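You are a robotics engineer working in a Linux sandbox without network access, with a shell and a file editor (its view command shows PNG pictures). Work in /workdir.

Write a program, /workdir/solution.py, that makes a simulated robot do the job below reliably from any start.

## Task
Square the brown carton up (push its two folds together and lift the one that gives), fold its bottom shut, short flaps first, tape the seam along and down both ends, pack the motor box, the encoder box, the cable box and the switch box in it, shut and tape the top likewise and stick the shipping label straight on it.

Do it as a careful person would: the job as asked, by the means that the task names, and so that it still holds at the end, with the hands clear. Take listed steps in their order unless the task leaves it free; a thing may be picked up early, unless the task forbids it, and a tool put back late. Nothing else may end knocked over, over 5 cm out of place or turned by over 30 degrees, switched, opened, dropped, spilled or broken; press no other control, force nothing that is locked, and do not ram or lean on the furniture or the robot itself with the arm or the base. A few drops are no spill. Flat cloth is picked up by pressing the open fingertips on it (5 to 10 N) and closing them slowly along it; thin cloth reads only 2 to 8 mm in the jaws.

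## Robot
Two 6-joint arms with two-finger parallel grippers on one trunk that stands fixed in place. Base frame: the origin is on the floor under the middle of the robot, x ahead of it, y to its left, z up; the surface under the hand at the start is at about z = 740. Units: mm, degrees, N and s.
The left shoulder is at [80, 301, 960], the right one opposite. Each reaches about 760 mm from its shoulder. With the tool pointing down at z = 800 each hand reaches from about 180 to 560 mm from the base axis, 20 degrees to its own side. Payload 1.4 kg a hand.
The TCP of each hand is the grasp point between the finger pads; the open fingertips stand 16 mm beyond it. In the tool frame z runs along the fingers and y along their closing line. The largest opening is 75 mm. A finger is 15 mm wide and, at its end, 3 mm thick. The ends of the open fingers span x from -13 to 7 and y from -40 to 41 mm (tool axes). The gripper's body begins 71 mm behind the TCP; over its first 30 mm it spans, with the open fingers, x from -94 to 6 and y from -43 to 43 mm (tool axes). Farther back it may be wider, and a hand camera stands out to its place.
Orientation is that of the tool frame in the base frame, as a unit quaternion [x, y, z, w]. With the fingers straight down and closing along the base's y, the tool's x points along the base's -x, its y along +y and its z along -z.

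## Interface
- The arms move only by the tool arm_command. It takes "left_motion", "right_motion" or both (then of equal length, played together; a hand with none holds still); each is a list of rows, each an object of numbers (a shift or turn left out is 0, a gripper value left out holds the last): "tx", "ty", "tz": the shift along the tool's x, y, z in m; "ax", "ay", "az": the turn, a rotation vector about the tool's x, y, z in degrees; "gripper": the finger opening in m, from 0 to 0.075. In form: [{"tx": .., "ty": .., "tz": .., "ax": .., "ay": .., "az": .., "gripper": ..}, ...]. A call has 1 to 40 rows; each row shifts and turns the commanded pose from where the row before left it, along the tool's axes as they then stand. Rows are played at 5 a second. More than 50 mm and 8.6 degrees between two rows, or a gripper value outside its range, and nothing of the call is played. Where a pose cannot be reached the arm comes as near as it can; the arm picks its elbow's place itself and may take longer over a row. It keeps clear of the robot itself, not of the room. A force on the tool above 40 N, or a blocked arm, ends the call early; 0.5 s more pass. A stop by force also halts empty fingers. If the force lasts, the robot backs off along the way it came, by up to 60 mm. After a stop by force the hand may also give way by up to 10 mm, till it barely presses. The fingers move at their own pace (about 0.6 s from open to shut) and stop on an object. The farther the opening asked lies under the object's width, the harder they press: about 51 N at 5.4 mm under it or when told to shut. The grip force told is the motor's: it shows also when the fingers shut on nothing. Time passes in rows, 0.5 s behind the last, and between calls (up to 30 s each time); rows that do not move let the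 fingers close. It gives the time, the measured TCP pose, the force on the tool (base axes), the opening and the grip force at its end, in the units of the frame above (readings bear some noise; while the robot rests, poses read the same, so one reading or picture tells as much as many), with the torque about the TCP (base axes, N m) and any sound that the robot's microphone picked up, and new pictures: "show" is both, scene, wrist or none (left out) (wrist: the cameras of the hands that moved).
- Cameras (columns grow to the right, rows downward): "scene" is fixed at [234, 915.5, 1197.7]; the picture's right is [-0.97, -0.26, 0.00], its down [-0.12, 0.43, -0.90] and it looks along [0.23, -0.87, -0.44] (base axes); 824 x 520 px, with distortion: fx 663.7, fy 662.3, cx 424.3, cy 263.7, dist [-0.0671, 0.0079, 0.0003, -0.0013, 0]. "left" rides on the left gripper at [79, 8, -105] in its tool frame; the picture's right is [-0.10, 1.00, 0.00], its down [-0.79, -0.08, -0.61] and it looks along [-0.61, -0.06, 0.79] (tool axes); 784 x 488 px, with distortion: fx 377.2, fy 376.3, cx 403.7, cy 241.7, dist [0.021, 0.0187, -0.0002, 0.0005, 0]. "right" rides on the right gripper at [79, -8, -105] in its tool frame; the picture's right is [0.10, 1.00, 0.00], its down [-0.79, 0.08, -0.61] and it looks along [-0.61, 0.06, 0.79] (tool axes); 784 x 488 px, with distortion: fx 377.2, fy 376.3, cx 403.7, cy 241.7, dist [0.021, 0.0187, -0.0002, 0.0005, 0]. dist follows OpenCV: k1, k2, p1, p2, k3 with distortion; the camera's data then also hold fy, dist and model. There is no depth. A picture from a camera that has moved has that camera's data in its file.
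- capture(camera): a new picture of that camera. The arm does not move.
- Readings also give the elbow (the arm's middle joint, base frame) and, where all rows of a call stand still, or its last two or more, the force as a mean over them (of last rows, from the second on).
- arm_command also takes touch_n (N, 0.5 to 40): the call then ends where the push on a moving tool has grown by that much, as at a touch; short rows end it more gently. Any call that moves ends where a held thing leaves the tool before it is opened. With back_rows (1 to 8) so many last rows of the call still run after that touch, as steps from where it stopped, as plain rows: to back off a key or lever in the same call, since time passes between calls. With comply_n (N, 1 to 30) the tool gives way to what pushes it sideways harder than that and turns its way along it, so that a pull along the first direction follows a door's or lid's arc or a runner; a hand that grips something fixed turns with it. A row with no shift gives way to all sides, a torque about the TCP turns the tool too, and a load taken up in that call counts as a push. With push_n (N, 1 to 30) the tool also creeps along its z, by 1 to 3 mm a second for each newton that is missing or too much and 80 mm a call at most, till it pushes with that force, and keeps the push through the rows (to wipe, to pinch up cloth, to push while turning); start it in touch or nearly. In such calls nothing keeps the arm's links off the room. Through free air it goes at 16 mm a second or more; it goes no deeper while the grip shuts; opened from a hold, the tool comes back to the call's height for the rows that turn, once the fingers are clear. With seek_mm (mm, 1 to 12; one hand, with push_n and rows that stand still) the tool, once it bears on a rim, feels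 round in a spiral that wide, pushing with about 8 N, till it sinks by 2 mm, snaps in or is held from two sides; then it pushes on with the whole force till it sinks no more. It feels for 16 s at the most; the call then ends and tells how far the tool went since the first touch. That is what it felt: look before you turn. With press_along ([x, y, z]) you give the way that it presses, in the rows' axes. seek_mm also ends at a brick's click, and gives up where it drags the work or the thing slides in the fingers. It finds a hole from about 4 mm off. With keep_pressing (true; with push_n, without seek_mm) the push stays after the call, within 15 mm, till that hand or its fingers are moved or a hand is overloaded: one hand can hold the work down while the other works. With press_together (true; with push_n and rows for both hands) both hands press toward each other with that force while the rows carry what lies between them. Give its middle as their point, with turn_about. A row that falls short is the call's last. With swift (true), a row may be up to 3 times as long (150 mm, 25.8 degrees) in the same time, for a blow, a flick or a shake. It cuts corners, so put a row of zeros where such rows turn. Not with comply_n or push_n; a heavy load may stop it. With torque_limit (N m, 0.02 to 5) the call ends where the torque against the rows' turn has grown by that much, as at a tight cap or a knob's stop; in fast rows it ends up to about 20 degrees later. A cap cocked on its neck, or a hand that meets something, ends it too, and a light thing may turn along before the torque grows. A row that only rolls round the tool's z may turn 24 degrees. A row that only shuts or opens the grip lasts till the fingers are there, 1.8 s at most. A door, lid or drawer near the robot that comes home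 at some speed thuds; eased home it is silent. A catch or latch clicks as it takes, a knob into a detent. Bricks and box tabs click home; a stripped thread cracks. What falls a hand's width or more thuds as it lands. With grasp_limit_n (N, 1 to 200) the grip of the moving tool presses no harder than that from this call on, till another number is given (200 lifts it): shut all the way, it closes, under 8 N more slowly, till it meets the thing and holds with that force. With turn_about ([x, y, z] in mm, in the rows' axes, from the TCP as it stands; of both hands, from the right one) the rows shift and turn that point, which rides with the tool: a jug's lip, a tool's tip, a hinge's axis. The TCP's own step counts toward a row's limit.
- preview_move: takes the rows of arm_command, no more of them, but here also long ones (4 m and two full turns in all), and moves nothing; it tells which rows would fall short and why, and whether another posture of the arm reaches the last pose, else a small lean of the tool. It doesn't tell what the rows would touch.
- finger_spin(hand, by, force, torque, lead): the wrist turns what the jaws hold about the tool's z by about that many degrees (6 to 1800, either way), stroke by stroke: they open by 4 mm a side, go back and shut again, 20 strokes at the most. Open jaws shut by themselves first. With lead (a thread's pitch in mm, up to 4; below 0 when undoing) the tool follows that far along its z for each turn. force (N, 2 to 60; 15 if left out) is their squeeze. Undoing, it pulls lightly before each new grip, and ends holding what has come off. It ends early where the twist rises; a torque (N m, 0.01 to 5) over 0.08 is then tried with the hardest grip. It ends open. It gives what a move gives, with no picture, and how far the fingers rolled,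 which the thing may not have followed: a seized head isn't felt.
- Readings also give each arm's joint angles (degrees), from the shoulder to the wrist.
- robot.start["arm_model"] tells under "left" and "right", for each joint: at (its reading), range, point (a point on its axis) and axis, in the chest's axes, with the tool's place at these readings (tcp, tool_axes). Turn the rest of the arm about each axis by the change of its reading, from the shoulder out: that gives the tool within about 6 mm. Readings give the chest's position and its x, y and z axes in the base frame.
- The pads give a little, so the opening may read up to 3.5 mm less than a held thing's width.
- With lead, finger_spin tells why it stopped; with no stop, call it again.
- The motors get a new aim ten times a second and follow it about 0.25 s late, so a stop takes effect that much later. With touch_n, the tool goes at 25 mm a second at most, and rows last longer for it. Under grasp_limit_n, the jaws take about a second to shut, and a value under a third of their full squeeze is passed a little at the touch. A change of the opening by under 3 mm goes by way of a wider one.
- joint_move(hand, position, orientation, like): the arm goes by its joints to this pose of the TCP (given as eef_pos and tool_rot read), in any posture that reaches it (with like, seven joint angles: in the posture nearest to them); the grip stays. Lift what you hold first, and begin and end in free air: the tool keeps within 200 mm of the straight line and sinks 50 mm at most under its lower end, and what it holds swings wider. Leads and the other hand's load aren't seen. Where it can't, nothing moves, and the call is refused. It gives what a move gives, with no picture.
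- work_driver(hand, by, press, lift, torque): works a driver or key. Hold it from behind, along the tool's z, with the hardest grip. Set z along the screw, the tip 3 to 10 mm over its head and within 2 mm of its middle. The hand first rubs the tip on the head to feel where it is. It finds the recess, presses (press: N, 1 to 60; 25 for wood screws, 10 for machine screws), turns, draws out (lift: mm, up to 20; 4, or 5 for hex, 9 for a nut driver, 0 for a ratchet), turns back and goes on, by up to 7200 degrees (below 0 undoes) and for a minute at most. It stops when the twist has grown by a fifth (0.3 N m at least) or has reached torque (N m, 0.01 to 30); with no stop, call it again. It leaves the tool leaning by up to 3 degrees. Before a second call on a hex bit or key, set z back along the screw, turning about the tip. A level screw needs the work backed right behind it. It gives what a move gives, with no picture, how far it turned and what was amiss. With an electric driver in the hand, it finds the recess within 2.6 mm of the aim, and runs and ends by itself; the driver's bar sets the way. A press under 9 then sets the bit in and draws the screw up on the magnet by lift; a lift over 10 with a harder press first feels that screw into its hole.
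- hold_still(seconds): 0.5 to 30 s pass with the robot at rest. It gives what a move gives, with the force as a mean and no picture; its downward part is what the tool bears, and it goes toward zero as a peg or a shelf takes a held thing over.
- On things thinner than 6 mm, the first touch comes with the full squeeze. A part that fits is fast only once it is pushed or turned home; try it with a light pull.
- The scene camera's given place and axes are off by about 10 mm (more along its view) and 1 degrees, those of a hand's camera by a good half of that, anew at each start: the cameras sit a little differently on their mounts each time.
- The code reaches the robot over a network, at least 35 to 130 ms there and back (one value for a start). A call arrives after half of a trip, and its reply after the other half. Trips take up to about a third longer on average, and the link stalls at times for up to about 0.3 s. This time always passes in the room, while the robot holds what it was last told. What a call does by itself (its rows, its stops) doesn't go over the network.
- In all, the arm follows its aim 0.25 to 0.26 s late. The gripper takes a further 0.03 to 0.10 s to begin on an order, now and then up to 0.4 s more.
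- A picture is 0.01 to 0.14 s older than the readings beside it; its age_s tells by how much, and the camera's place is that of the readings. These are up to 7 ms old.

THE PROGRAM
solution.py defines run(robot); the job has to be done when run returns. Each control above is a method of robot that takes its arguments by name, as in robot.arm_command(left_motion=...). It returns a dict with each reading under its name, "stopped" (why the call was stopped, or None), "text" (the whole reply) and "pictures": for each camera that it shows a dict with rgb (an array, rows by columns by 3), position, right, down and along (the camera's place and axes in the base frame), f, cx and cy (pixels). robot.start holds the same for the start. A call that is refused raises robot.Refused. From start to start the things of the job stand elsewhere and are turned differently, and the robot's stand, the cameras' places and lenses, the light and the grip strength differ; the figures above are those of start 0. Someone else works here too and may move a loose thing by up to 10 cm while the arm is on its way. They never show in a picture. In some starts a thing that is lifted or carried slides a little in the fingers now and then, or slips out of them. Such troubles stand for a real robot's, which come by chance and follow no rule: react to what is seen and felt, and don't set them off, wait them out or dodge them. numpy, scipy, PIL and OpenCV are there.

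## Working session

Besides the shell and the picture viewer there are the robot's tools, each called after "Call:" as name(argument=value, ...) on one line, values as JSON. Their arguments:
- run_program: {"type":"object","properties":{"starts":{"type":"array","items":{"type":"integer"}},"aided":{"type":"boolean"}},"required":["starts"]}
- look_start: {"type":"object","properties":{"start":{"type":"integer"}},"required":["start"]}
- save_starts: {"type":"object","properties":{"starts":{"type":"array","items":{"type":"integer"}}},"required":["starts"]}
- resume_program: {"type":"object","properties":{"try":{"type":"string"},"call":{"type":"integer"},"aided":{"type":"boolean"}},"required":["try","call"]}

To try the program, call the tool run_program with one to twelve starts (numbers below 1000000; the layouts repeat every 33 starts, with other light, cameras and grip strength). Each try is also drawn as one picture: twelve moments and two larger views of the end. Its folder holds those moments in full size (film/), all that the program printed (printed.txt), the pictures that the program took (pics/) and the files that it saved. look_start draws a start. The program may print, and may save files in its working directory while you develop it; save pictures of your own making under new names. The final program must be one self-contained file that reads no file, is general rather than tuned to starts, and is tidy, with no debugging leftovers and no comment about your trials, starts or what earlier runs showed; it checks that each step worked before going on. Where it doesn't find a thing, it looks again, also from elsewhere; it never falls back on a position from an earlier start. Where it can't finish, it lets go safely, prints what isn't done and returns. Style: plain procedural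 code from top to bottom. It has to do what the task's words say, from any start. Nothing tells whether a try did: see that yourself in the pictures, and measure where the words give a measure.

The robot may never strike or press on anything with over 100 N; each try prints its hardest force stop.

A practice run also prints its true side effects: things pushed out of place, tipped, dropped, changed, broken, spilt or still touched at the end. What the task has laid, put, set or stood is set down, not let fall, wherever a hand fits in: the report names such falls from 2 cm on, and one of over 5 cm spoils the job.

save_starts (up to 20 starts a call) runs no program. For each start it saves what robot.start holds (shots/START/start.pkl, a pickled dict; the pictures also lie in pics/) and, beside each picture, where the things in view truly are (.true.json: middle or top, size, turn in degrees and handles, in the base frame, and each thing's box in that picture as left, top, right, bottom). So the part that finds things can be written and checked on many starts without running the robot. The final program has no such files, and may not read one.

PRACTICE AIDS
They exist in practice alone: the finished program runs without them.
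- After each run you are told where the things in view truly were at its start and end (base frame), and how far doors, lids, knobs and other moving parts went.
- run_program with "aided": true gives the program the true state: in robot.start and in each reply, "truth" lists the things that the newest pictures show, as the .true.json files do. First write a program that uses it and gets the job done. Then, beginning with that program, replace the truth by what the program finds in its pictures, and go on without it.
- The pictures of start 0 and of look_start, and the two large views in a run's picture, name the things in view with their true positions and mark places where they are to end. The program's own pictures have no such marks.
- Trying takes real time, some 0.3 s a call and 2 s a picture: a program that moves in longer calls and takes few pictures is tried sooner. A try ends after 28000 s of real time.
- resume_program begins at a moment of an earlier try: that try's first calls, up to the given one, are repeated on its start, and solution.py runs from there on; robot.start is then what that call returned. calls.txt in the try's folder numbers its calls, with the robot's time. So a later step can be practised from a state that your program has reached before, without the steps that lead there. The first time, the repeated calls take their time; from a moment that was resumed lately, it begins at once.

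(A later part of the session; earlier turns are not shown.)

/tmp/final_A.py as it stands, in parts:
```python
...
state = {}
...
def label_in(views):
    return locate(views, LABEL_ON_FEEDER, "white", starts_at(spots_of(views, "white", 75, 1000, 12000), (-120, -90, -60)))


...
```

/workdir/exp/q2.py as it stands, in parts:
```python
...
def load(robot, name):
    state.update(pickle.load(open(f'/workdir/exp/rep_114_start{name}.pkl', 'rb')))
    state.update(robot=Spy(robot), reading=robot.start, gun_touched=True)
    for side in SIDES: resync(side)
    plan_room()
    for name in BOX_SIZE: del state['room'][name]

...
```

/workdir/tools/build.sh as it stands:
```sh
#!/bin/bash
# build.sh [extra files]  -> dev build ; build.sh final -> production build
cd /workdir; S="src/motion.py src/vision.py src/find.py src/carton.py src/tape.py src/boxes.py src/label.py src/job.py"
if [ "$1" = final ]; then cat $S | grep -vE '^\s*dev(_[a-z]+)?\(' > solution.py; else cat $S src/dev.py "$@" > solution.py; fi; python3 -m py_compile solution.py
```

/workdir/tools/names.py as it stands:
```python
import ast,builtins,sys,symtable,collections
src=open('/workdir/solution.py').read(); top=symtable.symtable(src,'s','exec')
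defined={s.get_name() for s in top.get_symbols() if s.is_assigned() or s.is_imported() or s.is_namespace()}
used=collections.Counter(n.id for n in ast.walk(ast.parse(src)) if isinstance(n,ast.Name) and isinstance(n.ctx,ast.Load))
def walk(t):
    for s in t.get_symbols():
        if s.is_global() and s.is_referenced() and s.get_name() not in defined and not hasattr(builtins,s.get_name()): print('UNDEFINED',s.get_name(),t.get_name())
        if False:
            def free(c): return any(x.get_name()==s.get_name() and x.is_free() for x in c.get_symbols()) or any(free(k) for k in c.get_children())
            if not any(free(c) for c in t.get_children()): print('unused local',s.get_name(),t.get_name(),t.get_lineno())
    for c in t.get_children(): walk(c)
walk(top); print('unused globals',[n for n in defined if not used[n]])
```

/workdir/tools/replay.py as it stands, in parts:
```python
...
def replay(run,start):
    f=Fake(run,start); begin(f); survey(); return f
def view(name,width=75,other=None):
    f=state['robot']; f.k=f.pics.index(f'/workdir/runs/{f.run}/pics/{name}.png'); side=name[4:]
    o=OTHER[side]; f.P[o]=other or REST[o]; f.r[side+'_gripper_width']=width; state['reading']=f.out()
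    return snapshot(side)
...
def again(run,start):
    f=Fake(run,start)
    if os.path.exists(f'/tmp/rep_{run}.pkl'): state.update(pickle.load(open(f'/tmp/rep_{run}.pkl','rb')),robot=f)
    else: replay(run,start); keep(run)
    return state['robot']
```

```bash
cd /workdir; cat src/boxes.py
```

```text
# ---------------------------------------------------------------- boxes
# A grasp is the tilt of the fingers and how far the box's middle lies beyond the TCP.
# The boxes go into two stacks at the right end, which leaves the left short flap room to be bent far in.

PACKING_GRASPS = [(28, -10), (20, 14)]
OTHER_GRASPS = [(tilt, 0) for tilt in (0, 15, 28, -14, -7, -26)] + [(tilt, 16) for tilt in (28, 38, 46)]
STACK_ALONG, STACK_ACROSS = 46, {"motor box": -34, "encoder box": 35, "cable box": -34, "switch box": 35}
FLOOR, HIGHEST_STACK = TABLE + 6, 88
HANDY, ASIDE = vec(400, 330, TABLE), vec(530, 430, TABLE)


def box_pose(name, middle, azimuth, grasp, lift=0.0):
    tilt, beyond = grasp
    return middle - beyond * heading(azimuth) + (max(23, state["size"][name][2] - 14) + lift) * Z, leaning(azimuth, tilt)


def box_balls(name, middle, yaw):
    length, width, height = state["size"][name]
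    return np.array([middle + a * (length / 2 - 14) * heading(yaw) + b * (width / 2 - 14) * heading(yaw + 90) + height / 2 * Z
                     for a in (-1, 0, 1) for b in (-1, 1)])


def box_gap(name, middle, yaw):
    """How far a box at this place would be from the other things."""
    return room_gaps(box_balls(name, middle, yaw)[None], 17, (name, "table")).min()


def in_the_way(name, middle, yaw, spare=0):
    return gaps_to(state["needed"], box_balls(name, middle, yaw)[None], 17).min() < spare


def tried_before(name, middle, how):
    return any(tried == (name, how) and np.linalg.norm(place - middle) < 10 for tried, place in state["tried"])


def can_grasp(name, middle, azimuth, grasp):
    poses = [box_pose(name, middle, azimuth, grasp, lift) for lift in (0, 50)]
    return not tried_before(name, middle, grasp) and fits("left", poses, state["size"][name][1] + 16, (name,))


def best_grasp(name, middle, yaw, grasps):
    """The first of the grasps that fits, with the way along the box in which the fingers lean; or None."""
    for grasp in grasps:
        ways = [azimuth for azimuth in (yaw, yaw + 180) if can_grasp(name, middle, azimuth, grasp)]
        if ways:
            return max(ways, key=lambda azimuth: margin("left", *box_pose(name, middle, azimuth, grasp))), grasp
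    return None


def come_over(name, width, pose_at):
    """Look at a box and bring the hand over it; returns its place and how far it is turned, or None if it has been moved."""
    (middle, yaw), size = state["room"][name][:2], state["size"][name]
    for looked_twice in (False, True):
        find_box(name, middle)
        now, turned = state["room"][name][0], wrap(state["room"][name][1] - yaw, 180)
        if np.linalg.norm(now - middle) > 12 or abs(turned) > 10 or state["size"][name] != size:
            return None
        swing(left=pose_at(now, turned), grips={"left": width})
        covered = coverage([snapshot("left")], box_shape(size), (*now[:2], yaw + turned), BOX_COLOUR[name])
        dev_note('hover', covered)
        if looked_twice or covered > 0.7:
            return now, turned


def pick_box(name, azimuth, grasp):
    """Take a box up; False if it has been moved, so that the grasp has to be chosen anew."""
    length, width, height = state["size"][name]
    state["tried"].append(((name, grasp), state["room"][name][0]))
    seen = come_over(name, min(75, width + 24), lambda middle, turned: box_pose(name, middle, azimuth + turned, grasp, 50))
    if seen is None:
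        return False
    middle, azimuth = seen[0], azimuth + seen[1]
    move(speed=90, left=box_pose(name, middle, azimuth, grasp))
    require(abs(measured("left")[0][2] - aim("left")[0][2]) < 13, f"the fingers came down on the {name}")
    grip(left=width - 8)
    dev('grasped')
    if abs(opening("left") - width + 0.8) > 4:
        grip(left=min(width, height) - 8)
        if abs(opening("left") - height + 0.8) < 4:
            state["size"][name] = length, height, width
        grip(left=width + 24)
        raise Failed(f"the fingers do not feel the {name} as it seems to lie")
    p, R = aim("left")
    state["carried"]["left"] = [(*R.T @ (ball - p), 18) for ball in box_balls(name, middle, azimuth)]
    state["box"] = name, middle, azimuth, grasp
    del state["room"][name]
    move(speed=120, left=box_pose(name, middle, azimuth, grasp, 50))
    return True


def holds_box():
    return state["box"] is not None and opening("left") > state["size"][state["box"][0]][1] - 5


def let_go_of_box(name):
    require(holds_box(), f"the {name} slipped out of the fingers")
    state["carried"]["left"], state["box"] = [], None
    grip(left=state["size"][name][1] + 11)


def set_box_down(name, middle, azimuth, grasp):
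    swing(left=box_pose(name, middle, azimuth, grasp, 50))
    move(speed=90, left=box_pose(name, middle, azimuth, grasp, -2))
    let_go_of_box(name)
    note_box(name, middle, azimuth)
    move(speed=120, left=box_pose(name, middle, azimuth, grasp, 50))


def drag_poses(name, middle, goal, roll, lift=0.0):
    """The fingertips on a box on its way to a goal; they bear on its rear half, as far as they reach, lest it tip."""
    rear = np.clip(698 - np.linalg.norm((middle - SHOULDER["left"])[:2]), -10, 11)
    return [fingertips_on("left", place - rear * unit(goal - middle) + (state["size"][name][2] + lift) * Z, roll)
            for place in np.linspace(middle, goal, 9)]


def drag_box(name, goal, roll):
    state["tried"].append(((name, roll), state["room"][name][0]))
    seen = come_over(name, 0, lambda middle, _: drag_poses(name, middle, goal, roll, 35)[0])
    if seen is None:
        return
    way = drag_poses(name, seen[0], goal, roll)
    move(speed=60, left=[shifted(way[0], -6 * Z), pressing("left", way[0], -7 * Z)])
    move(speed=80, left=[pressing("left", pose, 3.5 * unit(goal - seen[0]) - 7 * Z) for pose in way])
    dev('dragged')
    move(speed=120, left=[way[-1], shifted(way[-1], 35 * Z)])
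    note_box(name, goal, state["room"][name][1])
    find_box(name, goal)


def parking_place(name, grasp, near):
    """A free place out of the way where a box can be set down with this grasp and a bent arm, and later be taken up for packing."""
    spots = [vec(x, y, TABLE) for x in range(225, 620, 25) for y in range(200, 560, 25)]
    spots = [spot for spot in spots if is_table(spot) and np.linalg.norm(spot - state["room"][name][0]) > 40]
    for spot in sorted(spots, key=lambda spot: np.linalg.norm(spot - near)):
        for way in (0, -30, 30, -60, 60, -90, 90):
            if (box_gap(name, spot, way) > 26 and not in_the_way(name, spot, way, 6) and can_grasp(name, spot, way, grasp)
                    and joints_for("left", *box_pose(name, spot, way, grasp, 50))[2] > 45
                    and best_grasp(name, spot, way, PACKING_GRASPS)):
                return spot, way
    return None


def dragging_goal(name):
    """Where a box can be dragged to in a straight line, nearer to the left hand, and with which roll of the hand; or None."""
    middle, yaw = state["room"][name][:2]
    goals = [middle + length * heading(way) for way in range(0, 360, 15) for length in range(40, 241, 25)]
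    goals = [goal for goal in goals if np.linalg.norm(goal - HANDY) < np.linalg.norm(middle - HANDY) - 25]
    least = min(box_gap(name, middle, yaw) - 1, 10)
    for goal in sorted(goals, key=lambda goal: np.linalg.norm(goal - HANDY) + 0.5 * np.linalg.norm(goal - middle)):
        if (box_gap(name, goal, yaw) > 20 and is_table(goal)
                and all(box_gap(name, place, yaw) > least for place in np.linspace(middle, goal, 9))):
            for roll in (0, 60, -60, 90, -90, 108, -108):
                if (not tried_before(name, middle, roll) and margin("left", *drag_poses(name, middle, goal, roll, 35)[0]) > 8
                        and fits("left", drag_poses(name, middle, goal, roll), 0, (name,), 5)):
                    return goal, roll
    return None


def shift_box(name, near):
    """Carry a box to a parking place, or else drag it on; False if neither is possible."""
    for grasp in OTHER_GRASPS:
        taking = best_grasp(name, *state["room"][name][:2], [grasp])
        parking = taking and parking_place(name, grasp, near)
        if parking:
            if pick_box(name, *taking):
                set_box_down(name, *parking, grasp)
            return True
    dragging = dragging_goal(name)
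    if dragging:
        drag_box(name, *dragging)
    return bool(dragging)


def move_a_box(names):
    """Bring one of these boxes to a handy place, or else put another one aside that may be in their way."""
    def distance(name):
        return np.linalg.norm(state["room"][name][0] - HANDY)

    others = [name for name in BOX_SIZE if name in state["room"] and name not in names]
    others.sort(key=lambda name: np.linalg.norm(state["room"][name][0] - state["room"][names[0]][0]))
    for name in sorted(names, key=distance) + others:
        if shift_box(name, HANDY if name in names else ASIDE):
            return
    raise Failed(f"the {names[0]} is out of reach")


def feel_down(pose_at, height):
    """Lower the held box in steps till it stops following; returns the height above the carton's floor at which it rests."""
    lags = []
    for height in range(height, -25, -7):
        move(speed=60, left=pose_at(height))
        lags.append(measured("left")[0][2] - aim("left")[0][2])
        if lags[-1] > min(lags) + 9 or lags[-1] > 16:
            break
    move(left=pose_at(height + lags[-1] - 2))
    return height + lags[-1]


def lower_into_carton(name, grasp):
    """Lower the held box onto its stack, or else the lower one; the hand passes the flaps' edges in the middle of the opening."""
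    (middle, yaw), (u, v) = state["carton"], axes_of(state["carton"][1])

    def in_opening(height, tilt, aside=0.0):
        return middle + (4.5 + 1.68 * tilt) * u + aside * v + (height - TABLE) * Z, leaning(yaw, tilt)

    def lower_onto(across):
        def slot(height):
            return box_pose(name, middle + STACK_ALONG * u + across * v, yaw, grasp, FLOOR + height - TABLE - 2)

        height = sum(state["size"][other][2] for other in state["packed"] if STACK_ACROSS[other] == across)
        way = [way_in[1], in_opening(865, grasp[0], 0.6 * across), slot(85 if state["jumbled"] else height + 30)]
        move(speed=110, left=way)
        if not state["jumbled"]:
            move(speed=60, left=slot(height))
        if state["jumbled"] or measured("left")[0][2] > aim("left")[0][2] + 15:
            state["jumbled"], height = True, feel_down(slot, 85)
        dev('in')
        return height, way

    way_in = [shifted(in_opening(985, grasp[0] + 6), -16 * u), in_opening(910, grasp[0])]
    swing(left=way_in[0])
    own, way_down = lower_onto(STACK_ACROSS[name])
    if own + state["size"][name][2] > HIGHEST_STACK:
        other, way_down = lower_onto(-STACK_ACROSS[name])
        if other > own - 8:
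            _, way_down = lower_onto(STACK_ACROSS[name])
    let_go_of_box(name)
    state["packed"].append(name)
    move(speed=140, left=way_down[::-1] + way_in[:1])


def lies_in_carton(name):
    """Look into the open carton for a box."""
    (middle, yaw), (u, v) = state["carton"], axes_of(state["carton"][1])
    for azimuth in (-60, 0):
        views = look_from(left=view_pose("left", middle + 30 * Z, 380, azimuth, 78))
        spots = [vec(*spot, TABLE) - middle for spot in spots_of(views, BOX_COLOUR[name], 35, 900)]
        if any(abs(spot @ u) < LONG / 2 - 10 and abs(spot @ v) < WIDE / 2 - 10 for spot in spots):
            return True
    return False


def find_lost_boxes():
    """Look for boxes that have slipped out of the fingers; one that fell into the carton stays there."""
    for name in BOX_SIZE:
        if name not in state["room"] and name not in state["packed"]:
            if state["stage"] == "open at the top" and lies_in_carton(name):
                state["packed"].append(name)
                state["jumbled"] = True
            else:
                find_box(name, state["lost_at"])
```

```bash
cd /workdir; sed -n 40,120p tools/dry.py; python3 - <<'E'
import pickle,numpy as np
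np.set_printoptions(precision=0,suppress=True)
out=[]
for L in range(33):
    S=pickle.load(open(f'/workdir/surveys/{L}.pkl','rb')); m,yaw,a,b,_=S['room']['board',0]
    h=np.array([np.cos(np.radians(yaw+90)),np.sin(np.radians(yaw+90)),0]); foot=m-b*h
    out.append((foot[0],L,foot[1],yaw))
for o in sorted(out)[:8]: print(np.array(o))
E
grep -n "def plan" -A62 src/motion.py; grep -n "def swing" -A45 src/motion.py
```

```text
def find(what,side,targets,distance,place_in):
    t=targets[0]; look_from(**{side:view_pose(side,t,distance,bearing(t-SHOULDER[side]),62)})
    m,y=state['gun'] if what=='tape gun' else state['label'] if what=='label' else state['room'][what][:2]; return vec(*m[:2],y)
def locate(views,shape,colour,starts,*a): return np.mean(starts,0)
def coverage(v,shape,*a): return 0 if shape is LABEL_ON_FEEDER else 1
def require_still_there(*a): pass
def grasp_gun(hover,near,at_handle): swing(right=hover,grips={'right':64}); move(right=[near,at_handle]); grip(right=21); state['gun_touched']=True
def flaps_stand(*a): return False
def find_rolled_carton(): find_carton(state['stage'])
def apart(*a): return 390
_op=opening
def opening(side): return _op(side)+7*(sys._getframe(1).f_code.co_name=='pick_box')
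class Heard(str):
    def __contains__(s,x): return True
def holds_box(): return state['box'] is not None
_sb,_db,_sg,_play,_fp=set_box_down,drag_box,shift_gun,play,free_path
def set_box_down(n,m,*a): EV.append(f'{n[0]}>{m[:2]}'); _sb(n,m,*a)
def drag_box(n,g,*a): EV.append(f"{n[0]}~{g[:2]}r{a[0]}"); _db(n,g,*a)
def shift_gun(g,y): EV.append(f'G{g[:2]}{y:.0f}'); _sg(g,y)
def caller():
    fr=sys._getframe(2)
    while fr.f_code.co_name in('play','move','swing','grip','rest','look_from'): fr=fr.f_back
    return fr.f_code.co_name
def play(paths,*a,**k):
    for side,path in paths.items():
        m=min(margin(side,*p) for p in path)
        if m<-1: LOW[caller()+side[0].upper()]=min(LOW.get(caller()+side[0].upper(),0),round(m))
    return _play(paths,*a,**k)
def free_path(ends,widths,moving):
    t=time.process_time(); j=_fp(ends,widths,moving); g=gaps_along(j,widths,moving); t=time.process_time()-t
    N=['arms']+[s[0]+':'+str(n) for s in moving for n in {**FIXTURES,**state['room']}]
    gm=np.where([n[2:]=='carton' for n in N],99,g.min(0))
    if gm.min()<3 or t>4: LOW['plan '+caller()]=f'{gm.min():.0f} {N[gm.argmin()]} {t:.0f}s'
    return j
JOB[0]=('s',survey)
for L in map(int,sys.argv[1:]):
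    EV=[]; LOW={}; PICS=[0]; f=Fake(); begin(f); t=time.process_time(); res='ok'
    for name,step,*a in JOB:
        try: step(*a)
        except Failed as e: res=f'FAIL {name}: {e}'; pickle.dump({k:v for k,v in state.items() if k not in('robot','reading')},open(f'/tmp/fail{L}.pkl','wb')); break
    print(L,res,f't={f.t:.0f} pics {PICS[0]} cpu {time.process_time()-t:.0f}',state['square'][0],state['top'][0],*EV,LOW,flush=True)
[510.   1. -75. -89.]
[575.  29. -85. -85.]
[575.  19. -23. -79.]
[587.  17. -11. -90.]
[589.   3. -38. -90.]
[606.  24. 106. -92.]
[615.  25.  89. -90.]
[639.  15.  -2. -87.]
409:def swing(grips=None, **goals):
410-    """Move hands to their goals on a path that keeps clear of everything."""
411-    for side, goal in goals.items():
412-        check_reach(side, [goal])
413-    starts = {side: joints_for(side, *(aim(side) if side in goals else measured(side))) for side in SIDES}
414-    ends = {side: (starts[side], joints_for(side, *goals[side]) if side in goals else starts[side]) for side in SIDES}
415-    widths = {side: (opening(side), (grips or {}).get(side, opening(side))) for side in SIDES}
416-    widths = {side: np.repeat((a, max(a, b), b), (12, 25, 4)) for side, (a, b) in widths.items()}
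417-    joints = free_path(ends, widths, list(goals))
418-    ways = {side: [aim(side)] + [pose_for(side, q) for q in joints[side][1:-1]] + [goals[side]] for side in goals}
419-    rows = [0]
420-    for k in range(1, 40):
421-        steps = [step_between(way[rows[-1]], way[k + 1]) for way in ways.values()]
422-        turned = max(abs(joints[side][k + 1] - joints[side][rows[-1]]).max() for side in ways)
423-        if turned > 11 or any(np.linalg.norm(s[:3]) > 0.046 or np.linalg.norm(s[3:]) > 8 for s in steps):
424-            rows.append(k)
425-    play({side: [way[k] for k in rows[1:] + [40]] for side, way in ways.items()}, grips, grip_at=0.35)
426-
427-
428-def rest(*sides):
429-    swing(**{side: REST[side] for side in sides or SIDES})
430-
431-
432-def settle(side):
433-    """The pose that the motors aim at drifts, and after a stop it is known only roughly; name it to them anew."""
434-    p, R = state["sent"][side]
435-    order(state["robot"].joint_move, hand=side, position=p.tolist(), orientation=Rotation.from_matrix(R).as_quat().tolist(),
436-          like=state["reading"][side + "_joint angles"])
437-
438-
439-def get_clear():
440-    """Draw both hands back and up from whatever they may touch."""
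441-    state["aim"] = {side: measured(side) for side in SIDES}
442-    for back, up in ((25, 10), (25, 45), (0, 60)):
443-        poses = {side: (p - back * (not state["carried"][side]) * R[:, 2] + up * Z, R) for side, (p, R) in state["aim"].items()}
444-        poses = {side: pose if pose[0][2] < 1080 and margin(side, *pose) > 0 else aim(side) for side, pose in poses.items()}
445-        with suppress(Failed):
446-            move(speed=120, **poses)
447-    for side in SIDES:
448-        with suppress(Failed):
449-            if side == "left" or not state["gun_held"]:
450-                rest(side)
451-            settle(side)
```

```bash
cd /workdir; cat src/carton.py | sed -n 1,140p
```

```text
# ---------------------------------------------------------------- squaring and moving the carton

LONG, WIDE = 240.0, 170.0  # from fold to fold
SQUARE_YAW, TAPING_YAW = -90.0, -35.0
FINGER_EDGE = vec(7, 0, 14)


def axes_of(yaw):
    """Level directions along the carton's length (to the robot's right) and across it (away from the robot)."""
    return heading(yaw), heading(yaw + 90)


def apart(local=FINGERTIP):
    return np.linalg.norm(tip("right", local) - tip("left", local))


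def require_held(span, local=FINGERTIP, tolerance=20):
    """Check that the fingertips stand as far apart as the carton between them is long."""
    dev_note('apart', apart(local), span)
    require(abs(apart(local) - span) < tolerance, "the hands have no hold of the carton")


def reaching(side, spot, R, axis, local=FINGERTIP, enough=14):
    """The pose at a spot, leant about an axis as far as the arm's reach calls for."""
    poses = [at(spot, turn(axis, lean) @ R, local) for lean in range(0, 41, 2)]
    return max(poses, key=lambda pose: min(margin(side, *pose), enough))


def right_fold(fold, yaw, angle):
    return fold + (LONG + WIDE * np.cos(np.radians(angle))) * heading(yaw) + WIDE * np.sin(np.radians(angle)) * Z


def squeeze_poses(fold, yaw, angle, push, straddle=False, gap=0.0, lift=0.0):
    """Both hands on the carton's two folds, with the short walls raised to an angle; fold is the left one.

    The flat carton gives only if the left fingertip pushes low on its fold and the right finger overhangs the other."""
    u, frame, rise = heading(yaw), turn(Z, yaw + 90), np.clip((angle - 15) / 45, 0, 1)
    corner = right_fold(fold, yaw, angle)
    along = unit(corner - fold)
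    spot = fold - (3 + 2 * rise + gap) * u + (7 * rise - 5 + lift) * Z
    left = pressing("left", reaching("left", spot, frame @ turn(X, -24 - 12 * rise) @ DOWN, u),
                    push * along - min(push, 4 - 3 * rise) * Z)
    if straddle:
        outer = vec(0, -37.5, 14)
        spot = corner + (6 - 10 * np.clip((90 - angle) / 20, 0, 1)) * u - 15 * Z
        return {"left": left, "right": pressing("right", at(spot, frame @ turn(X, 20) @ leaning(0, 25), outer), -push * along, outer)}
    spot = corner + (6 + gap) * u + (lift - 9 - 6 * rise) * Z
    return {"left": left, "right": pressing("right", reaching("right", spot, frame @ turn(X, 19 * rise - 4) @ DOWN, u), -push * along)}


def left_fold(middle, yaw, angle=0):
    return middle - (LONG + WIDE * np.cos(np.radians(angle))) / 2 * heading(yaw) + 4 * Z


def fingertips_on(side, point, roll=0):
    """The closed fingertips on a level face, tilted as the distance calls for; tilted by over 45 degrees they would slip."""
    out = point - SHOULDER[side]
    R = leaning(bearing(out), np.interp(np.hypot(*out[:2]), (420, 630), (10, 40)), roll)
    return at(point, R, (5 * np.cos(np.radians(roll)), 0, 15))


def drag_flat(middle, yaw, goal):
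    """Drag the flat carton over the table under the fingertips of both hands."""
    beyond_middle = np.clip(320 - middle[0] + 130 * abs(heading(yaw)[0]), 0, 100)

    def spot(side, t):
        u, v = axes_of(yaw + t * (SQUARE_YAW - yaw))
        return middle + t * (goal - middle) - SIGN[side] * 130 * u + beyond_middle * v + 9 * Z

    def hands(t, lift=0.0, push=0.0, pull=0.0):
        return {side: pressing(side, fingertips_on(side, spot(side, t) + lift * Z), pull * unit(spot(side, 1) - spot(side, 0)) - push * Z)
                for side in SIDES}

    swing(grips={"left": 0, "right": 0}, **hands(0, 50))
    move(speed=60, **both([hands(0, -3), hands(0, 0, 6)]))
    move(speed=80, **both([hands(t, 0, 6, 2.7) for t in np.linspace(0.1, 1, 6)]))
    move(speed=120, **both([hands(1), hands(1, 50)]))


def rising(fold, yaw, angles, most, torque):
    """Waypoints that raise the short walls through these angles, pushing so as to put this torque (N m) on the folds."""
    return both([squeeze_poses(fold, yaw, angle, min(most, 10 * torque / np.sin(np.radians(angle)))) for angle in angles])


def take_folds(middle, yaw, angle):
    """Set the closed fingertips on the two folds of the carton as it lies; returns the left fold."""
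    fold, gap, low = left_fold(middle, yaw, angle), 9 + angle / 3, max(angle - 6, 1.4)
    swing(grips={"left": 0, "right": 0}, **squeeze_poses(fold, yaw, low, 0, gap=gap, lift=110))
    if angle == 0:
        require_still_there(SIDES, FLAT_CARTON, "card", middle, yaw, "carton")
    move(**squeeze_poses(fold, yaw, low, 0, gap=gap, lift=14))
    move(speed=30, **squeeze_poses(fold, yaw, low, 0, gap=gap, lift=-5))
    move(speed=50, **squeeze_poses(fold, yaw, low, 6))
    require_held(np.linalg.norm(right_fold(fold, yaw, angle) - fold) + 6, tolerance=20 + angle / 2)
    return fold


def crack_open(fold, yaw):
    """Push the two folds together and lift the right one; push harder for as long as the carton stays flat."""
    for push, torque in ((21, 0.68), (25, 0.85)):
        move(speed=70, **both([squeeze_poses(fold, yaw, 8, now) for now in (6, push, push, push)]))
        move(speed=40, **rising(fold, yaw, (11, 14, 17, 20, 23, 26), push, torque))
        dev('26')
        move(speed=80, **rising(fold, yaw, (30, 35, 40, 45), push, 0.6))
        dev_note('cracked', push, apart())
        if apart() < 400:
            return
        move(speed=80, **rising(fold, yaw, (35, 25, 15, 8), 7, torque))
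    move(speed=50, **both([squeeze_poses(fold, yaw, 1.4, 4), squeeze_poses(fold, yaw, 1.4, 0, gap=9)]))
    raise Failed("the carton does not give")


def raise_walls(fold, yaw, first):
    """Raise the short walls from an angle on, and bend them past square so that they stay."""
    u, frame, inner = heading(yaw), turn(Z, yaw + 90), vec(0, 39, 14)

    def astride(angle, push=0.0):
        return squeeze_poses(fold, yaw, angle, push, straddle=True)

    def on_top(angle, down, along=0.0):
        spot = right_fold(fold, yaw, angle) - 68 * u + 3 * Z
        R = frame @ turn(X, np.interp(angle, (94, 125), (20, 3))) @ leaning(0, 25)
        return pressing("right", at(spot, R, inner), -down * Z - along * u, inner)

    move(speed=80, **rising(fold, yaw, range(first + 5, 91, 5), 17, 0.45))
    dev('arc')
    require_held(292, tolerance=30)
    wait(2)
    move(speed=150, **both([squeeze_poses(fold, yaw, angle, push) for angle, push in ((70, 1.5), (50, 0.5), (35, 0), (20, 0))]))
    dev('back')
    seat = astride(22)["right"]
    move(right=[shifted(aim("right"), 15 * u + 60 * Z), shifted(seat, 15 * u + 80 * Z)])
    grip(2, right=75)
    move(speed=100, right=shifted(seat, 10 * u))
    dev('seat')
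    move(speed=120, **both([astride(angle, 3) for angle in (27, 35, 45, 55, 65, 75, 85, 94)]))
    dev('94')
    move(speed=60, right=on_top(94, 7, 2))
```

```bash
cd /workdir; tools/build.sh final && python3 tools/names.py; diff /tmp/final_A.py solution.py; cp solution.py /tmp/final_B.py; cat > /tmp/t2.py <<'E'
exec(open('/workdir/tools/replay.py').read())
f=replay('122_start138',138); print(state['label'])
for n in ('508','526','543'): print(n,label_in([view(n+'_right')]))
f=again('122_start137',137)
print(label_in([view('500_right')]), label_in([view('500_right'),view('503_right')]))
E
python3 /tmp/t2.py
```

```text
unused globals ['run']
465a466
>     "colourless": lambda r, b, light: (abs(r) < 0.2) & (abs(b) < 0.25),
561a563,568
> def whitened(view, least):
>     """A view in which whatever is colourless and at least so bright counts as white."""
>     white = view["masks"]["colourless"] * (view["light"] > np.log(least))
>     return {**{key: value for key, value in view.items() if isinstance(key, str)}, "masks": {"white": white}}
> 
> 
950c957,963
<     return locate(views, LABEL_ON_FEEDER, "white", starts_at(spots_of(views, "white", 75, 1000, 12000), (-120, -90, -60)))
---
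>     """The label's place on its feeder; in shade, or before a bright wall, the pictures show it less white."""
>     for brightness, least in ((1.4, 0.55), (1.15, 0.88), (0.95, 0.88)):
>         shown = [whitened(view, brightness) for view in views]
>         place = locate(shown, LABEL_ON_FEEDER, "white", starts_at(spots_of(shown, "white", 75, 1000, 12000), (-120, -90, -60)), least)
>         if place is not None:
>             return place
>     return None
(array([ 794.9, -333.2,  740. ]), np.float64(-51.73098901945772))
508 [ 795.8 -335.9  -52.5]
526 [ 796.7 -332.2  -52.1]
543 [ 796.2 -332.   -52.1]
None [ 667.8 -456.7  -65.6]
```

Call:
run_program(starts=[126,127,128,129,130,131,132,133,144,145,146,171])

```text
start 126: the program ran to its end; ended at 960 s after 509 calls; force stops 0; side effects: none; picture: runs/126_start126/film.png
truly, at the start (base frame, mm): brown carton middle [345.0, 28.0, 742.0], turned -86.0 degrees; motor box middle [329.0, 257.0, 760.0], turned -110.0 degrees; brown carton inside top [300.0, 25.0, 828.0], turned -86.0 degrees; encoder box middle [633.0, 169.0, 757.0], turned 126.0 degrees; cable box middle [520.0, 209.0, 754.0], turned -126.0 degrees; switch box middle [624.0, -67.0, 755.0], turned 21.0 degrees; shipping label middle [638.0, -391.0, 815.0], turned -111.0 degrees; red tape gun middle [404.0, -392.0, 769.0], turned 5.0 degrees; brown carton left bottom flap middle [252.0, 56.0, 749.0], turned to 0.0 degrees (shut 90.0, open 0.0); brown carton left wall middle [342.0, 63.0, 749.0], turned to 2.0 degrees (shut 90.0, open 0.0); brown carton front bottom flap middle [251.0, 21.0, 742.0], turned to 0.0 degrees (shut 90.0, open 0.0); brown carton left top flap middle [432.0, 69.0, 749.0], turned to 0.0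 degrees (shut 90.0, open 0.0); brown carton front top flap middle [438.0, 35.0, 742.0], turned to 0.0 degrees (shut 90.0, open 0.0); brown carton right bottom flap middle [270.0, -183.0, 745.0], turned to -0.0 degrees (shut 90.0, open 0.0); brown carton right wall middle [360.0, -177.0, 745.0], turned to 2.0 degrees (shut 90.0, open 0.0); tennis ball middle [327.0, 464.0, 777.0], turned -92.0 degrees
truly, at the end (base frame, mm): brown carton middle [491.0, 23.0, 792.0], turned -92.0 degrees; shipping label middle [360.0, 26.0, 845.0], turned -2.0 degrees; tennis ball middle [327.0, 464.0, 777.0], turned -92.0 degrees; red tape gun middle [397.0, -394.0, 769.0], turned 5.0 degrees; white dish middle [327.0, 464.0, 751.0], turned -92.0 degrees; brown carton left top flap middle [409.0, 102.0, 837.0], turned to 92.5 degrees (shut 90.0, open 0.0); brown carton left wall middle [409.0, 145.0, 792.0], turned to 87.8 degrees (shut 90.0, open 0.0); brown carton right wall middle [400.0, -99.0, 792.0], turned to 87.8 degrees (shut 90.0, open 0.0); brown carton right top flap middle [400.0, -56.0, 839.0], turned to 89.9 degrees (shut 90.0, open 0.0); brown carton back top flap middle [361.0, 22.0, 843.0], turned to 90.1 degrees (shut 90.0, open 0.0); brown carton back wall middle [318.0, 23.0, 792.0], turned to 92.2 degrees (shut 90.0, open 0.0); brown carton front top flap middle [448.0, 24.0, 843.0], turned to 90.1 degrees (shut 90.0, open 0.0); brown carton back bottom flap middle [361.0, 22.0, 742.0], turned to 90.0 degrees (shut 90.0, open 0.0)
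truly, parts that move: brown carton left bottom flap turns from 90 (shut) to 0 (open) degrees: 0 at the start, 0 to 154.8 on the way, 89.7 at the end; brown carton left wall turns from 90 (shut) to 0 (open) degrees: 2 at the start, 2 to 135 on the way, 87.8 at the end; brown carton front bottom flap turns from 90 (shut) to 0 (open) degrees: 0 at the start, 0 to 90.4 on the way, 90 at the end; brown carton left top flap turns from 90 (shut) to 0 (open) degrees: 0 at the start, 0 to 155.3 on the way, 92.5 at the end; brown carton front top flap turns from 90 (shut) to 0 (open) degrees: 0 at the start, -0.9 to 90.3 on the way, 90.1 at the end; brown carton right bottom flap turns from 90 (shut) to 0 (open) degrees: -0 at the start, -0 to 157.2 on the way, 89.7 at the end; brown carton right wall turns from 90 (shut) to 0 (open) degrees: 2 at the start, 2 to 135 on the way, 87.8 at the end; brown carton back bottom flap turns from 90 (shut) to 0 (open) degrees: 0 at the start, 0 to 90.4 on the way, 90 at the end
The carton is packed, taped and labelled.

start 127: the program ran to its end; ended at 911 s after 493 calls; force stops 0; side effects: none; picture: runs/126_start127/film.png
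truly, at the start (base frame, mm): brown carton middle [380.0, 5.0, 742.0], turned -90.0 degrees; motor box middle [474.0, 350.0, 760.0], turned -173.0 degrees; brown carton inside top [335.0, 5.0, 828.0], turned -90.0 degrees; encoder box middle [229.0, 172.0, 757.0], turned 162.0 degrees; cable box middle [588.0, 158.0, 754.0], turned 125.0 degrees; switch box middle [333.0, 211.0, 755.0], turned -59.0 degrees; shipping label middle [575.0, -435.0, 815.0], turned -90.0 degrees; brown carton back bottom flap middle [286.0, -165.0, 752.0], turned to 0.0 degrees (shut 90.0, open 0.0); brown carton back wall middle [380.0, -165.0, 752.0], turned to 178.0 degrees (shut 90.0, open 0.0); brown carton right bottom flap middle [290.0, -200.0, 745.0], turned to -0.0 degrees (shut 90.0, open 0.0); brown carton right wall middle [380.0, -200.0, 745.0], turned to 2.0 degrees (shut 90.0, open 0.0); brown carton front bottom flap middle [286.0, 5.0, 742.0], turned to 0.0 degrees (shut 90.0, open 0.0); tennis ball middle [310.0, 400.0, 777.0], turned -90.0 degrees; brown carton left bottom flap middle [290.0, 40.0, 749.0], turned to 0.0 degrees (shut 90.0, open 0.0); brown carton left wall middle [380.0, 40.0, 749.0], turned to 2.0 degrees (shut 90.0, open 0.0); brown carton back top flap middle [474.0, -165.0, 752.0], turned to 0.0 degrees (shut 90.0, open 0.0)
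truly, at the end (base frame, mm): brown carton middle [491.0, 23.0, 792.0], turned -92.0 degrees; shipping label middle [359.0, 23.0, 845.0], turned -2.0 degrees; tennis ball middle [310.0, 400.0, 777.0], turned -90.0 degrees; white dish middle [310.0, 400.0, 751.0], turned -90.0 degrees; red tape gun middle [345.0, -455.0, 769.0], turned 10.0 degrees; brown carton left top flap middle [409.0, 102.0, 839.0], turned to 90.8 degrees (shut 90.0, open 0.0); brown carton left wall middle [409.0, 145.0, 792.0], turned to 87.8 degrees (shut 90.0, open 0.0); brown carton right wall middle [399.0, -98.0, 792.0], turned to 87.8 degrees (shut 90.0, open 0.0); brown carton right top flap middle [400.0, -55.0, 839.0], turned to 89.9 degrees (shut 90.0, open 0.0); brown carton back top flap middle [361.0, 22.0, 843.0], turned to 90.1 degrees (shut 90.0, open 0.0); brown carton left bottom flap middle [409.0, 102.0, 745.0], turned to 89.7 degrees (shut 90.0, open 0.0); brown carton back wall middle [317.0, 24.0, 792.0], turned to 92.2 degrees (shut 90.0, open 0.0); brown carton front top flap middle [448.0, 25.0, 843.0], turned to 90.1 degrees (shut 90.0, open 0.0); label feeder middle [601.0, -435.0, 777.0], turned -90.0 degrees; brown carton back bottom flap middle [361.0, 22.0, 742.0], turned to 90.0 degrees (shut 90.0, open 0.0)
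truly, parts that move: brown carton back bottom flap turns from 90 (shut) to 0 (open) degrees: 0 at the start, -1.4 to 90.4 on the way, 90 at the end; brown carton back wall turns from 90 (shut) to 0 (open) degrees: 178 at the start, 45 to 178 on the way, 92.2 at the end; brown carton right bottom flap turns from 90 (shut) to 0 (open) degrees: -0 at the start, -0 to 157.8 on the way, 89.7 at the end; brown carton right wall turns from 90 (shut) to 0 (open) degrees: 2 at the start, 2 to 135 on the way, 87.8 at the end; brown carton front bottom flap turns from 90 (shut) to 0 (open) degrees: 0 at the start, -1.4 to 90.4 on the way, 90 at the end; brown carton left bottom flap turns from 90 (shut) to 0 (open) degrees: 0 at the start, 0 to 157.7 on the way, 89.7 at the end; brown carton left wall turns from 90 (shut) to 0 (open) degrees: 2 at the start, 2 to 135 on the way, 87.8 at the end; brown carton back top flap turns from 90 (shut) to 0 (open) degrees: 0 at the start, -1.4 to 90.4 on the way, 90.1 at the end
The carton is packed, taped and labelled.

start 128: the program ran to its end; ended at 893 s after 473 calls; force stops 0; side effects: none; picture: runs/126_start128/film.png
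truly, at the start (base frame, mm): brown carton middle [374.0, -30.0, 742.0], turned -94.0 degrees; motor box middle [341.0, 247.0, 760.0], turned -79.0 degrees; brown carton inside top [329.0, -27.0, 828.0], turned -94.0 degrees; encoder box middle [587.0, 318.0, 757.0], turned 86.0 degrees; cable box middle [454.0, 167.0, 754.0], turned -56.0 degrees; switch box middle [495.0, 345.0, 755.0], turned 76.0 degrees; shipping label middle [561.0, -380.0, 815.0], turned -84.0 degrees; brown carton back bottom flap middle [269.0, -194.0, 752.0], turned to 0.0 degrees (shut 90.0, open 0.0); brown carton back wall middle [363.0, -200.0, 752.0], turned to 178.0 degrees (shut 90.0, open 0.0); brown carton front bottom flap middle [280.0, -24.0, 742.0], turned to 0.0 degrees (shut 90.0, open 0.0); brown carton right bottom flap middle [271.0, -229.0, 745.0], turned to -0.0 degrees (shut 90.0, open 0.0); brown carton right wall middle [361.0, -235.0, 745.0], turned to 2.0 degrees (shut 90.0, open 0.0); brown carton left bottom flap middle [286.0, 11.0, 749.0], turned to 0.0 degrees (shut 90.0, open 0.0); brown carton left wall middle [376.0, 5.0, 749.0], turned to 2.0 degrees (shut 90.0, open 0.0); brown carton back top flap middle [456.0, -206.0, 752.0], turned to 0.0 degrees (shut 90.0, open 0.0); tennis ball middle [314.0, 446.0, 777.0], turned -116.0 degrees
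truly, at the end (base frame, mm): brown carton middle [492.0, 21.0, 792.0], turned -92.0 degrees; shipping label middle [361.0, 29.0, 845.0], turned -1.0 degrees; tennis ball middle [314.0, 446.0, 777.0], turned -116.0 degrees; red tape gun middle [313.0, -416.0, 769.0], turned 9.0 degrees; white dish middle [314.0, 446.0, 751.0], turned -116.0 degrees; brown carton left top flap middle [409.0, 100.0, 837.0], turned to 92.3 degrees (shut 90.0, open 0.0); brown carton left wall middle [409.0, 143.0, 792.0], turned to 87.9 degrees (shut 90.0, open 0.0); brown carton right wall middle [400.0, -101.0, 792.0], turned to 87.9 degrees (shut 90.0, open 0.0); brown carton right top flap middle [400.0, -57.0, 839.0], turned to 89.9 degrees (shut 90.0, open 0.0); brown carton back top flap middle [361.0, 20.0, 843.0], turned to 90.0 degrees (shut 90.0, open 0.0); brown carton left bottom flap middle [409.0, 100.0, 745.0], turned to 89.7 degrees (shut 90.0, open 0.0); brown carton back wall middle [318.0, 21.0, 792.0], turned to 92.1 degrees (shut 90.0, open 0.0); brown carton front top flap middle [449.0, 23.0, 843.0], turned to 90.1 degrees (shut 90.0, open 0.0); label feeder middle [587.0, -378.0, 777.0], turned -84.0 degrees; brown carton back bottom flap middle [361.0, 20.0, 742.0], turned to 90.0 degrees (shut 90.0, open 0.0)
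truly, parts that move: brown carton back bottom flap turns from 90 (shut) to 0 (open) degrees: 0 at the start, 0 to 90.4 on the way, 90 at the end; brown carton back wall turns from 90 (shut) to 0 (open) degrees: 178 at the start, 45 to 178 on the way, 92.1 at the end; brown carton front bottom flap turns from 90 (shut) to 0 (open) degrees: 0 at the start, 0 to 90.4 on the way, 90 at the end; brown carton right bottom flap turns from 90 (shut) to 0 (open) degrees: -0 at the start, -0 to 155.9 on the way, 89.7 at the end; brown carton right wall turns from 90 (shut) to 0 (open) degrees: 2 at the start, 2 to 135 on the way, 87.9 at the end; brown carton left bottom flap turns from 90 (shut) to 0 (open) degrees: 0 at the start, 0 to 155.2 on the way, 89.7 at the end; brown carton left wall turns from 90 (shut) to 0 (open) degrees: 2 at the start, 2 to 135 on the way, 87.9 at the end; brown carton back top flap turns from 90 (shut) to 0 (open) degrees: 0 at the start, -1.5 to 90.6 on the way, 90 at the end
The carton is packed, taped and labelled.

start 129: the program ran to its end; ended at 902 s after 493 calls; force stops 0; side effects: none; picture: runs/126_start129/film.png
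truly, at the start (base frame, mm): brown carton middle [481.0, 5.0, 742.0], turned -101.0 degrees; motor box middle [317.0, 227.0, 760.0], turned -75.0 degrees; brown carton inside top [438.0, 14.0, 828.0], turned -101.0 degrees; encoder box middle [667.0, 184.0, 757.0], turned -20.0 degrees; cable box middle [475.0, 273.0, 754.0], turned 162.0 degrees; switch box middle [616.0, 336.0, 755.0], turned -90.0 degrees; shipping label middle [703.0, -403.0, 815.0], turned -102.0 degrees; brown carton back bottom flap middle [357.0, -144.0, 752.0], turned to 0.0 degrees (shut 90.0, open 0.0); brown carton right bottom flap middle [355.0, -179.0, 745.0], turned to -0.0 degrees (shut 90.0, open 0.0); brown carton back wall middle [450.0, -161.0, 752.0], turned to 178.0 degrees (shut 90.0, open 0.0); tennis ball middle [355.0, 440.0, 777.0], turned -124.0 degrees; brown carton right wall middle [443.0, -196.0, 745.0], turned to 2.0 degrees (shut 90.0, open 0.0); brown carton front bottom flap middle [389.0, 23.0, 742.0], turned to 0.0 degrees (shut 90.0, open 0.0); white dish middle [355.0, 440.0, 751.0], turned -124.0 degrees; brown carton left bottom flap middle [400.0, 57.0, 749.0], turned to 0.0 degrees (shut 90.0, open 0.0); brown carton back top flap middle [542.0, -179.0, 752.0], turned to 0.0 degrees (shut 90.0, open 0.0)
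truly, at the end (base frame, mm): brown carton middle [509.0, 22.0, 792.0], turned -93.0 degrees; shipping label middle [378.0, 21.0, 845.0], turned -3.0 degrees; tennis ball middle [355.0, 440.0, 777.0], turned -124.0 degrees; white dish middle [355.0, 440.0, 751.0], turned -124.0 degrees; brown carton left top flap middle [427.0, 101.0, 838.0], turned to 91.4 degrees (shut 90.0, open 0.0); brown carton left wall middle [428.0, 144.0, 792.0], turned to 87.8 degrees (shut 90.0, open 0.0); red tape gun middle [475.0, -407.0, 769.0], turned 31.0 degrees; brown carton right wall middle [417.0, -99.0, 792.0], turned to 87.8 degrees (shut 90.0, open 0.0); brown carton right top flap middle [417.0, -56.0, 839.0], turned to 89.9 degrees (shut 90.0, open 0.0); brown carton back top flap middle [379.0, 21.0, 843.0], turned to 90.1 degrees (shut 90.0, open 0.0); brown carton back wall middle [335.0, 23.0, 792.0], turned to 92.2 degrees (shut 90.0, open 0.0); brown carton front top flap middle [466.0, 24.0, 843.0], turned to 90.1 degrees (shut 90.0, open 0.0); brown carton back bottom flap middle [379.0, 21.0, 742.0], turned to 90.0 degrees (shut 90.0, open 0.0)
truly, parts that move: brown carton back bottom flap turns from 90 (shut) to 0 (open) degrees: 0 at the start, 0 to 90.4 on the way, 90 at the end; brown carton right bottom flap turns from 90 (shut) to 0 (open) degrees: -0 at the start, -0 to 158.2 on the way, 89.7 at the end; brown carton back wall turns from 90 (shut) to 0 (open) degrees: 178 at the start, 45 to 178 on the way, 92.2 at the end; brown carton right wall turns from 90 (shut) to 0 (open) degrees: 2 at the start, 2 to 135 on the way, 87.8 at the end; brown carton front bottom flap turns from 90 (shut) to 0 (open) degrees: 0 at the start, 0 to 90.4 on the way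, 90 at the end; brown carton left bottom flap turns from 90 (shut) to 0 (open) degrees: 0 at the start, 0 to 154.2 on the way, 89.7 at the end; brown carton back top flap turns from 90 (shut) to 0 (open) degrees: 0 at the start, -2.2 to 90.6 on the way, 90.1 at the end; brown carton right top flap turns from 90 (shut) to 0 (open) degrees: -0 at the start, -0 to 105.7 on the way, 89.9 at the end
The carton is packed, taped and labelled.

start 130: the program ran to its end; ended at 882 s after 473 calls; force stops 0; side effects: none; picture: runs/126_start130/film.png
truly, at the start (base frame, mm): brown carton middle [333.0, 46.0, 742.0], turned -85.0 degrees; motor box middle [309.0, 309.0, 760.0], turned -17.0 degrees; brown carton inside top [288.0, 42.0, 828.0], turned -85.0 degrees; encoder box middle [419.0, 354.0, 757.0], turned 113.0 degrees; cable box middle [485.0, 250.0, 754.0], turned 90.0 degrees; switch box middle [541.0, 119.0, 755.0], turned -48.0 degrees; shipping label middle [584.0, -428.0, 815.0], turned -58.0 degrees; brown carton back bottom flap middle [255.0, -132.0, 752.0], turned to 0.0 degrees (shut 90.0, open 0.0); tennis ball middle [299.0, 458.0, 777.0], turned -90.0 degrees; brown carton back wall middle [349.0, -123.0, 752.0], turned to 178.0 degrees (shut 90.0, open 0.0); brown carton right bottom flap middle [263.0, -166.0, 745.0], turned to -0.0 degrees (shut 90.0, open 0.0); brown carton front bottom flap middle [239.0, 37.0, 742.0], turned to 0.0 degrees (shut 90.0, open 0.0); white dish middle [299.0, 458.0, 751.0], turned -90.0 degrees; brown carton right wall middle [352.0, -158.0, 745.0], turned to 2.0 degrees (shut 90.0, open 0.0); brown carton left bottom flap middle [240.0, 73.0, 749.0], turned to 0.0 degrees (shut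 90.0, open 0.0); brown carton left wall middle [329.0, 81.0, 749.0], turned to 2.0 degrees (shut 90.0, open 0.0)
truly, at the end (base frame, mm): brown carton middle [492.0, 24.0, 792.0], turned -91.0 degrees; shipping label middle [365.0, 21.0, 845.0], turned -1.0 degrees; red tape gun middle [341.0, -394.0, 769.0], turned 13.0 degrees; tennis ball middle [299.0, 458.0, 777.0], turned -90.0 degrees; white dish middle [299.0, 458.0, 751.0], turned -90.0 degrees; brown carton left top flap middle [409.0, 101.0, 839.0], turned to 90.9 degrees (shut 90.0, open 0.0); brown carton left wall middle [408.0, 145.0, 792.0], turned to 87.8 degrees (shut 90.0, open 0.0); brown carton right wall middle [402.0, -99.0, 792.0], turned to 87.8 degrees (shut 90.0, open 0.0); brown carton right top flap middle [402.0, -56.0, 839.0], turned to 89.9 degrees (shut 90.0, open 0.0); brown carton back top flap middle [362.0, 21.0, 843.0], turned to 90.0 degrees (shut 90.0, open 0.0); brown carton back wall middle [318.0, 22.0, 792.0], turned to 92.2 degrees (shut 90.0, open 0.0); brown carton front top flap middle [449.0, 25.0, 843.0], turned to 90.1 degrees (shut 90.0, open 0.0); label feeder middle [606.0, -415.0, 777.0], turned -58.0 degrees; brown carton back bottom flap middle [362.0, 21.0, 742.0], turned to 90.0 degrees (shut 90.0, open 0.0)
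truly, parts that move: brown carton back bottom flap turns from 90 (shut) to 0 (open) degrees: 0 at the start, 0 to 90.4 on the way, 90 at the end; brown carton back wall turns from 90 (shut) to 0 (open) degrees: 178 at the start, 45 to 178 on the way, 92.2 at the end; brown carton right bottom flap turns from 90 (shut) to 0 (open) degrees: -0 at the start, -0 to 153.5 on the way, 89.7 at the end; brown carton front bottom flap turns from 90 (shut) to 0 (open) degrees: 0 at the start, 0 to 90.4 on the way, 90 at the end; brown carton right wall turns from 90 (shut) to 0 (open) degrees: 2 at the start, 2 to 135 on the way, 87.8 at the end; brown carton left bottom flap turns from 90 (shut) to 0 (open) degrees: 0 at the start, 0 to 155.6 on the way, 89.7 at the end; brown carton left wall turns from 90 (shut) to 0 (open) degrees: 2 at the start, 2 to 135 on the way, 87.8 at the end; brown carton right top flap turns from 90 (shut) to 0 (open) degrees: -0 at the start, -0 to 105.6 on the way, 89.9 at the end
The carton is packed, taped and labelled.

start 131: the program ran to its end; ended at 899 s after 500 calls; force stops 0; side effects: none; picture: runs/126_start131/film.png
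truly, at the start (base frame, mm): brown carton middle [430.0, 105.0, 742.0], turned -90.0 degrees; motor box middle [305.0, 281.0, 760.0], turned 22.0 degrees; brown carton inside top [385.0, 105.0, 828.0], turned -90.0 degrees; encoder box middle [636.0, 195.0, 757.0], turned 38.0 degrees; cable box middle [482.0, 326.0, 754.0], turned -70.0 degrees; switch box middle [610.0, 419.0, 755.0], turned -69.0 degrees; shipping label middle [625.0, -335.0, 815.0], turned -90.0 degrees; brown carton back bottom flap middle [336.0, -65.0, 752.0], turned to 0.0 degrees (shut 90.0, open 0.0); brown carton right bottom flap middle [340.0, -100.0, 745.0], turned to -0.0 degrees (shut 90.0, open 0.0); tennis ball middle [360.0, 500.0, 777.0], turned -90.0 degrees; white dish middle [360.0, 500.0, 751.0], turned -90.0 degrees; brown carton back wall middle [430.0, -65.0, 752.0], turned to 178.0 degrees (shut 90.0, open 0.0); brown carton right wall middle [430.0, -100.0, 745.0], turned to 2.0 degrees (shut 90.0, open 0.0); brown carton front bottom flap middle [336.0, 105.0, 742.0], turned to 0.0 degrees (shut 90.0, open 0.0); brown carton left bottom flap middle [340.0, 140.0, 749.0], turned to 0.0 degrees (shut 90.0, open 0.0); blue shorts middle [26.0, 643.0, 766.0], its own corners (two of the hem, then the upper outer ends) [[76.0, 628.0, 741.0], [-6.0, 598.0, 741.0], [-17.0, 655.0, 761.0], [-9.0, 674.0, 741.0]], the middle of its top edge [-56.0, 623.0, 759.0], 28% lying open
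truly, at the end (base frame, mm): brown carton middle [493.0, 25.0, 792.0], turned -92.0 degrees; shipping label middle [362.0, 27.0, 845.0], turned -2.0 degrees; red tape gun middle [393.0, -358.0, 769.0], turned 11.0 degrees; tennis ball middle [360.0, 500.0, 777.0], turned -90.0 degrees; brown carton left top flap middle [410.0, 103.0, 837.0], turned to 92.9 degrees (shut 90.0, open 0.0); brown carton left wall middle [410.0, 146.0, 792.0], turned to 87.9 degrees (shut 90.0, open 0.0); white dish middle [360.0, 500.0, 751.0], turned -90.0 degrees; brown carton right wall middle [401.0, -97.0, 792.0], turned to 87.9 degrees (shut 90.0, open 0.0); brown carton right top flap middle [402.0, -54.0, 839.0], turned to 89.7 degrees (shut 90.0, open 0.0); brown carton back top flap middle [362.0, 23.0, 843.0], turned to 90.0 degrees (shut 90.0, open 0.0); brown carton left bottom flap middle [410.0, 103.0, 745.0], turned to 89.7 degrees (shut 90.0, open 0.0); brown carton back wall middle [319.0, 24.0, 792.0], turned to 92.1 degrees (shut 90.0, open 0.0); brown carton front top flap middle [449.0, 26.0, 843.0], turned to 89.6 degrees (shut 90.0, open 0.0); brown carton back bottom flap middle [362.0, 23.0, 742.0], turned to 90.0 degrees (shut 90.0, open 0.0)
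truly, parts that move: brown carton back bottom flap turns from 90 (shut) to 0 (open) degrees: 0 at the start, -1.5 to 90.4 on the way, 90 at the end; brown carton right bottom flap turns from 90 (shut) to 0 (open) degrees: -0 at the start, -0 to 155.3 on the way, 89.7 at the end; brown carton back wall turns from 90 (shut) to 0 (open) degrees: 178 at the start, 45 to 178 on the way, 92.1 at the end; brown carton right wall turns from 90 (shut) to 0 (open) degrees: 2 at the start, 2 to 135 on the way, 87.9 at the end; brown carton front bottom flap turns from 90 (shut) to 0 (open) degrees: 0 at the start, -1.5 to 90.4 on the way, 90 at the end; brown carton left bottom flap turns from 90 (shut) to 0 (open) degrees: 0 at the start, 0 to 157.1 on the way, 89.7 at the end; brown carton left wall turns from 90 (shut) to 0 (open) degrees: 2 at the start, 2 to 135 on the way, 87.9 at the end; brown carton left top flap turns from 90 (shut) to 0 (open) degrees: 0 at the start, 0 to 156.2 on the way, 92.9 at the end
The carton is packed, taped and labelled.

start 132: the program ran to its end; ended at 1006 s after 521 calls; force stops 0; side effects: none; picture: runs/126_start132/film.png
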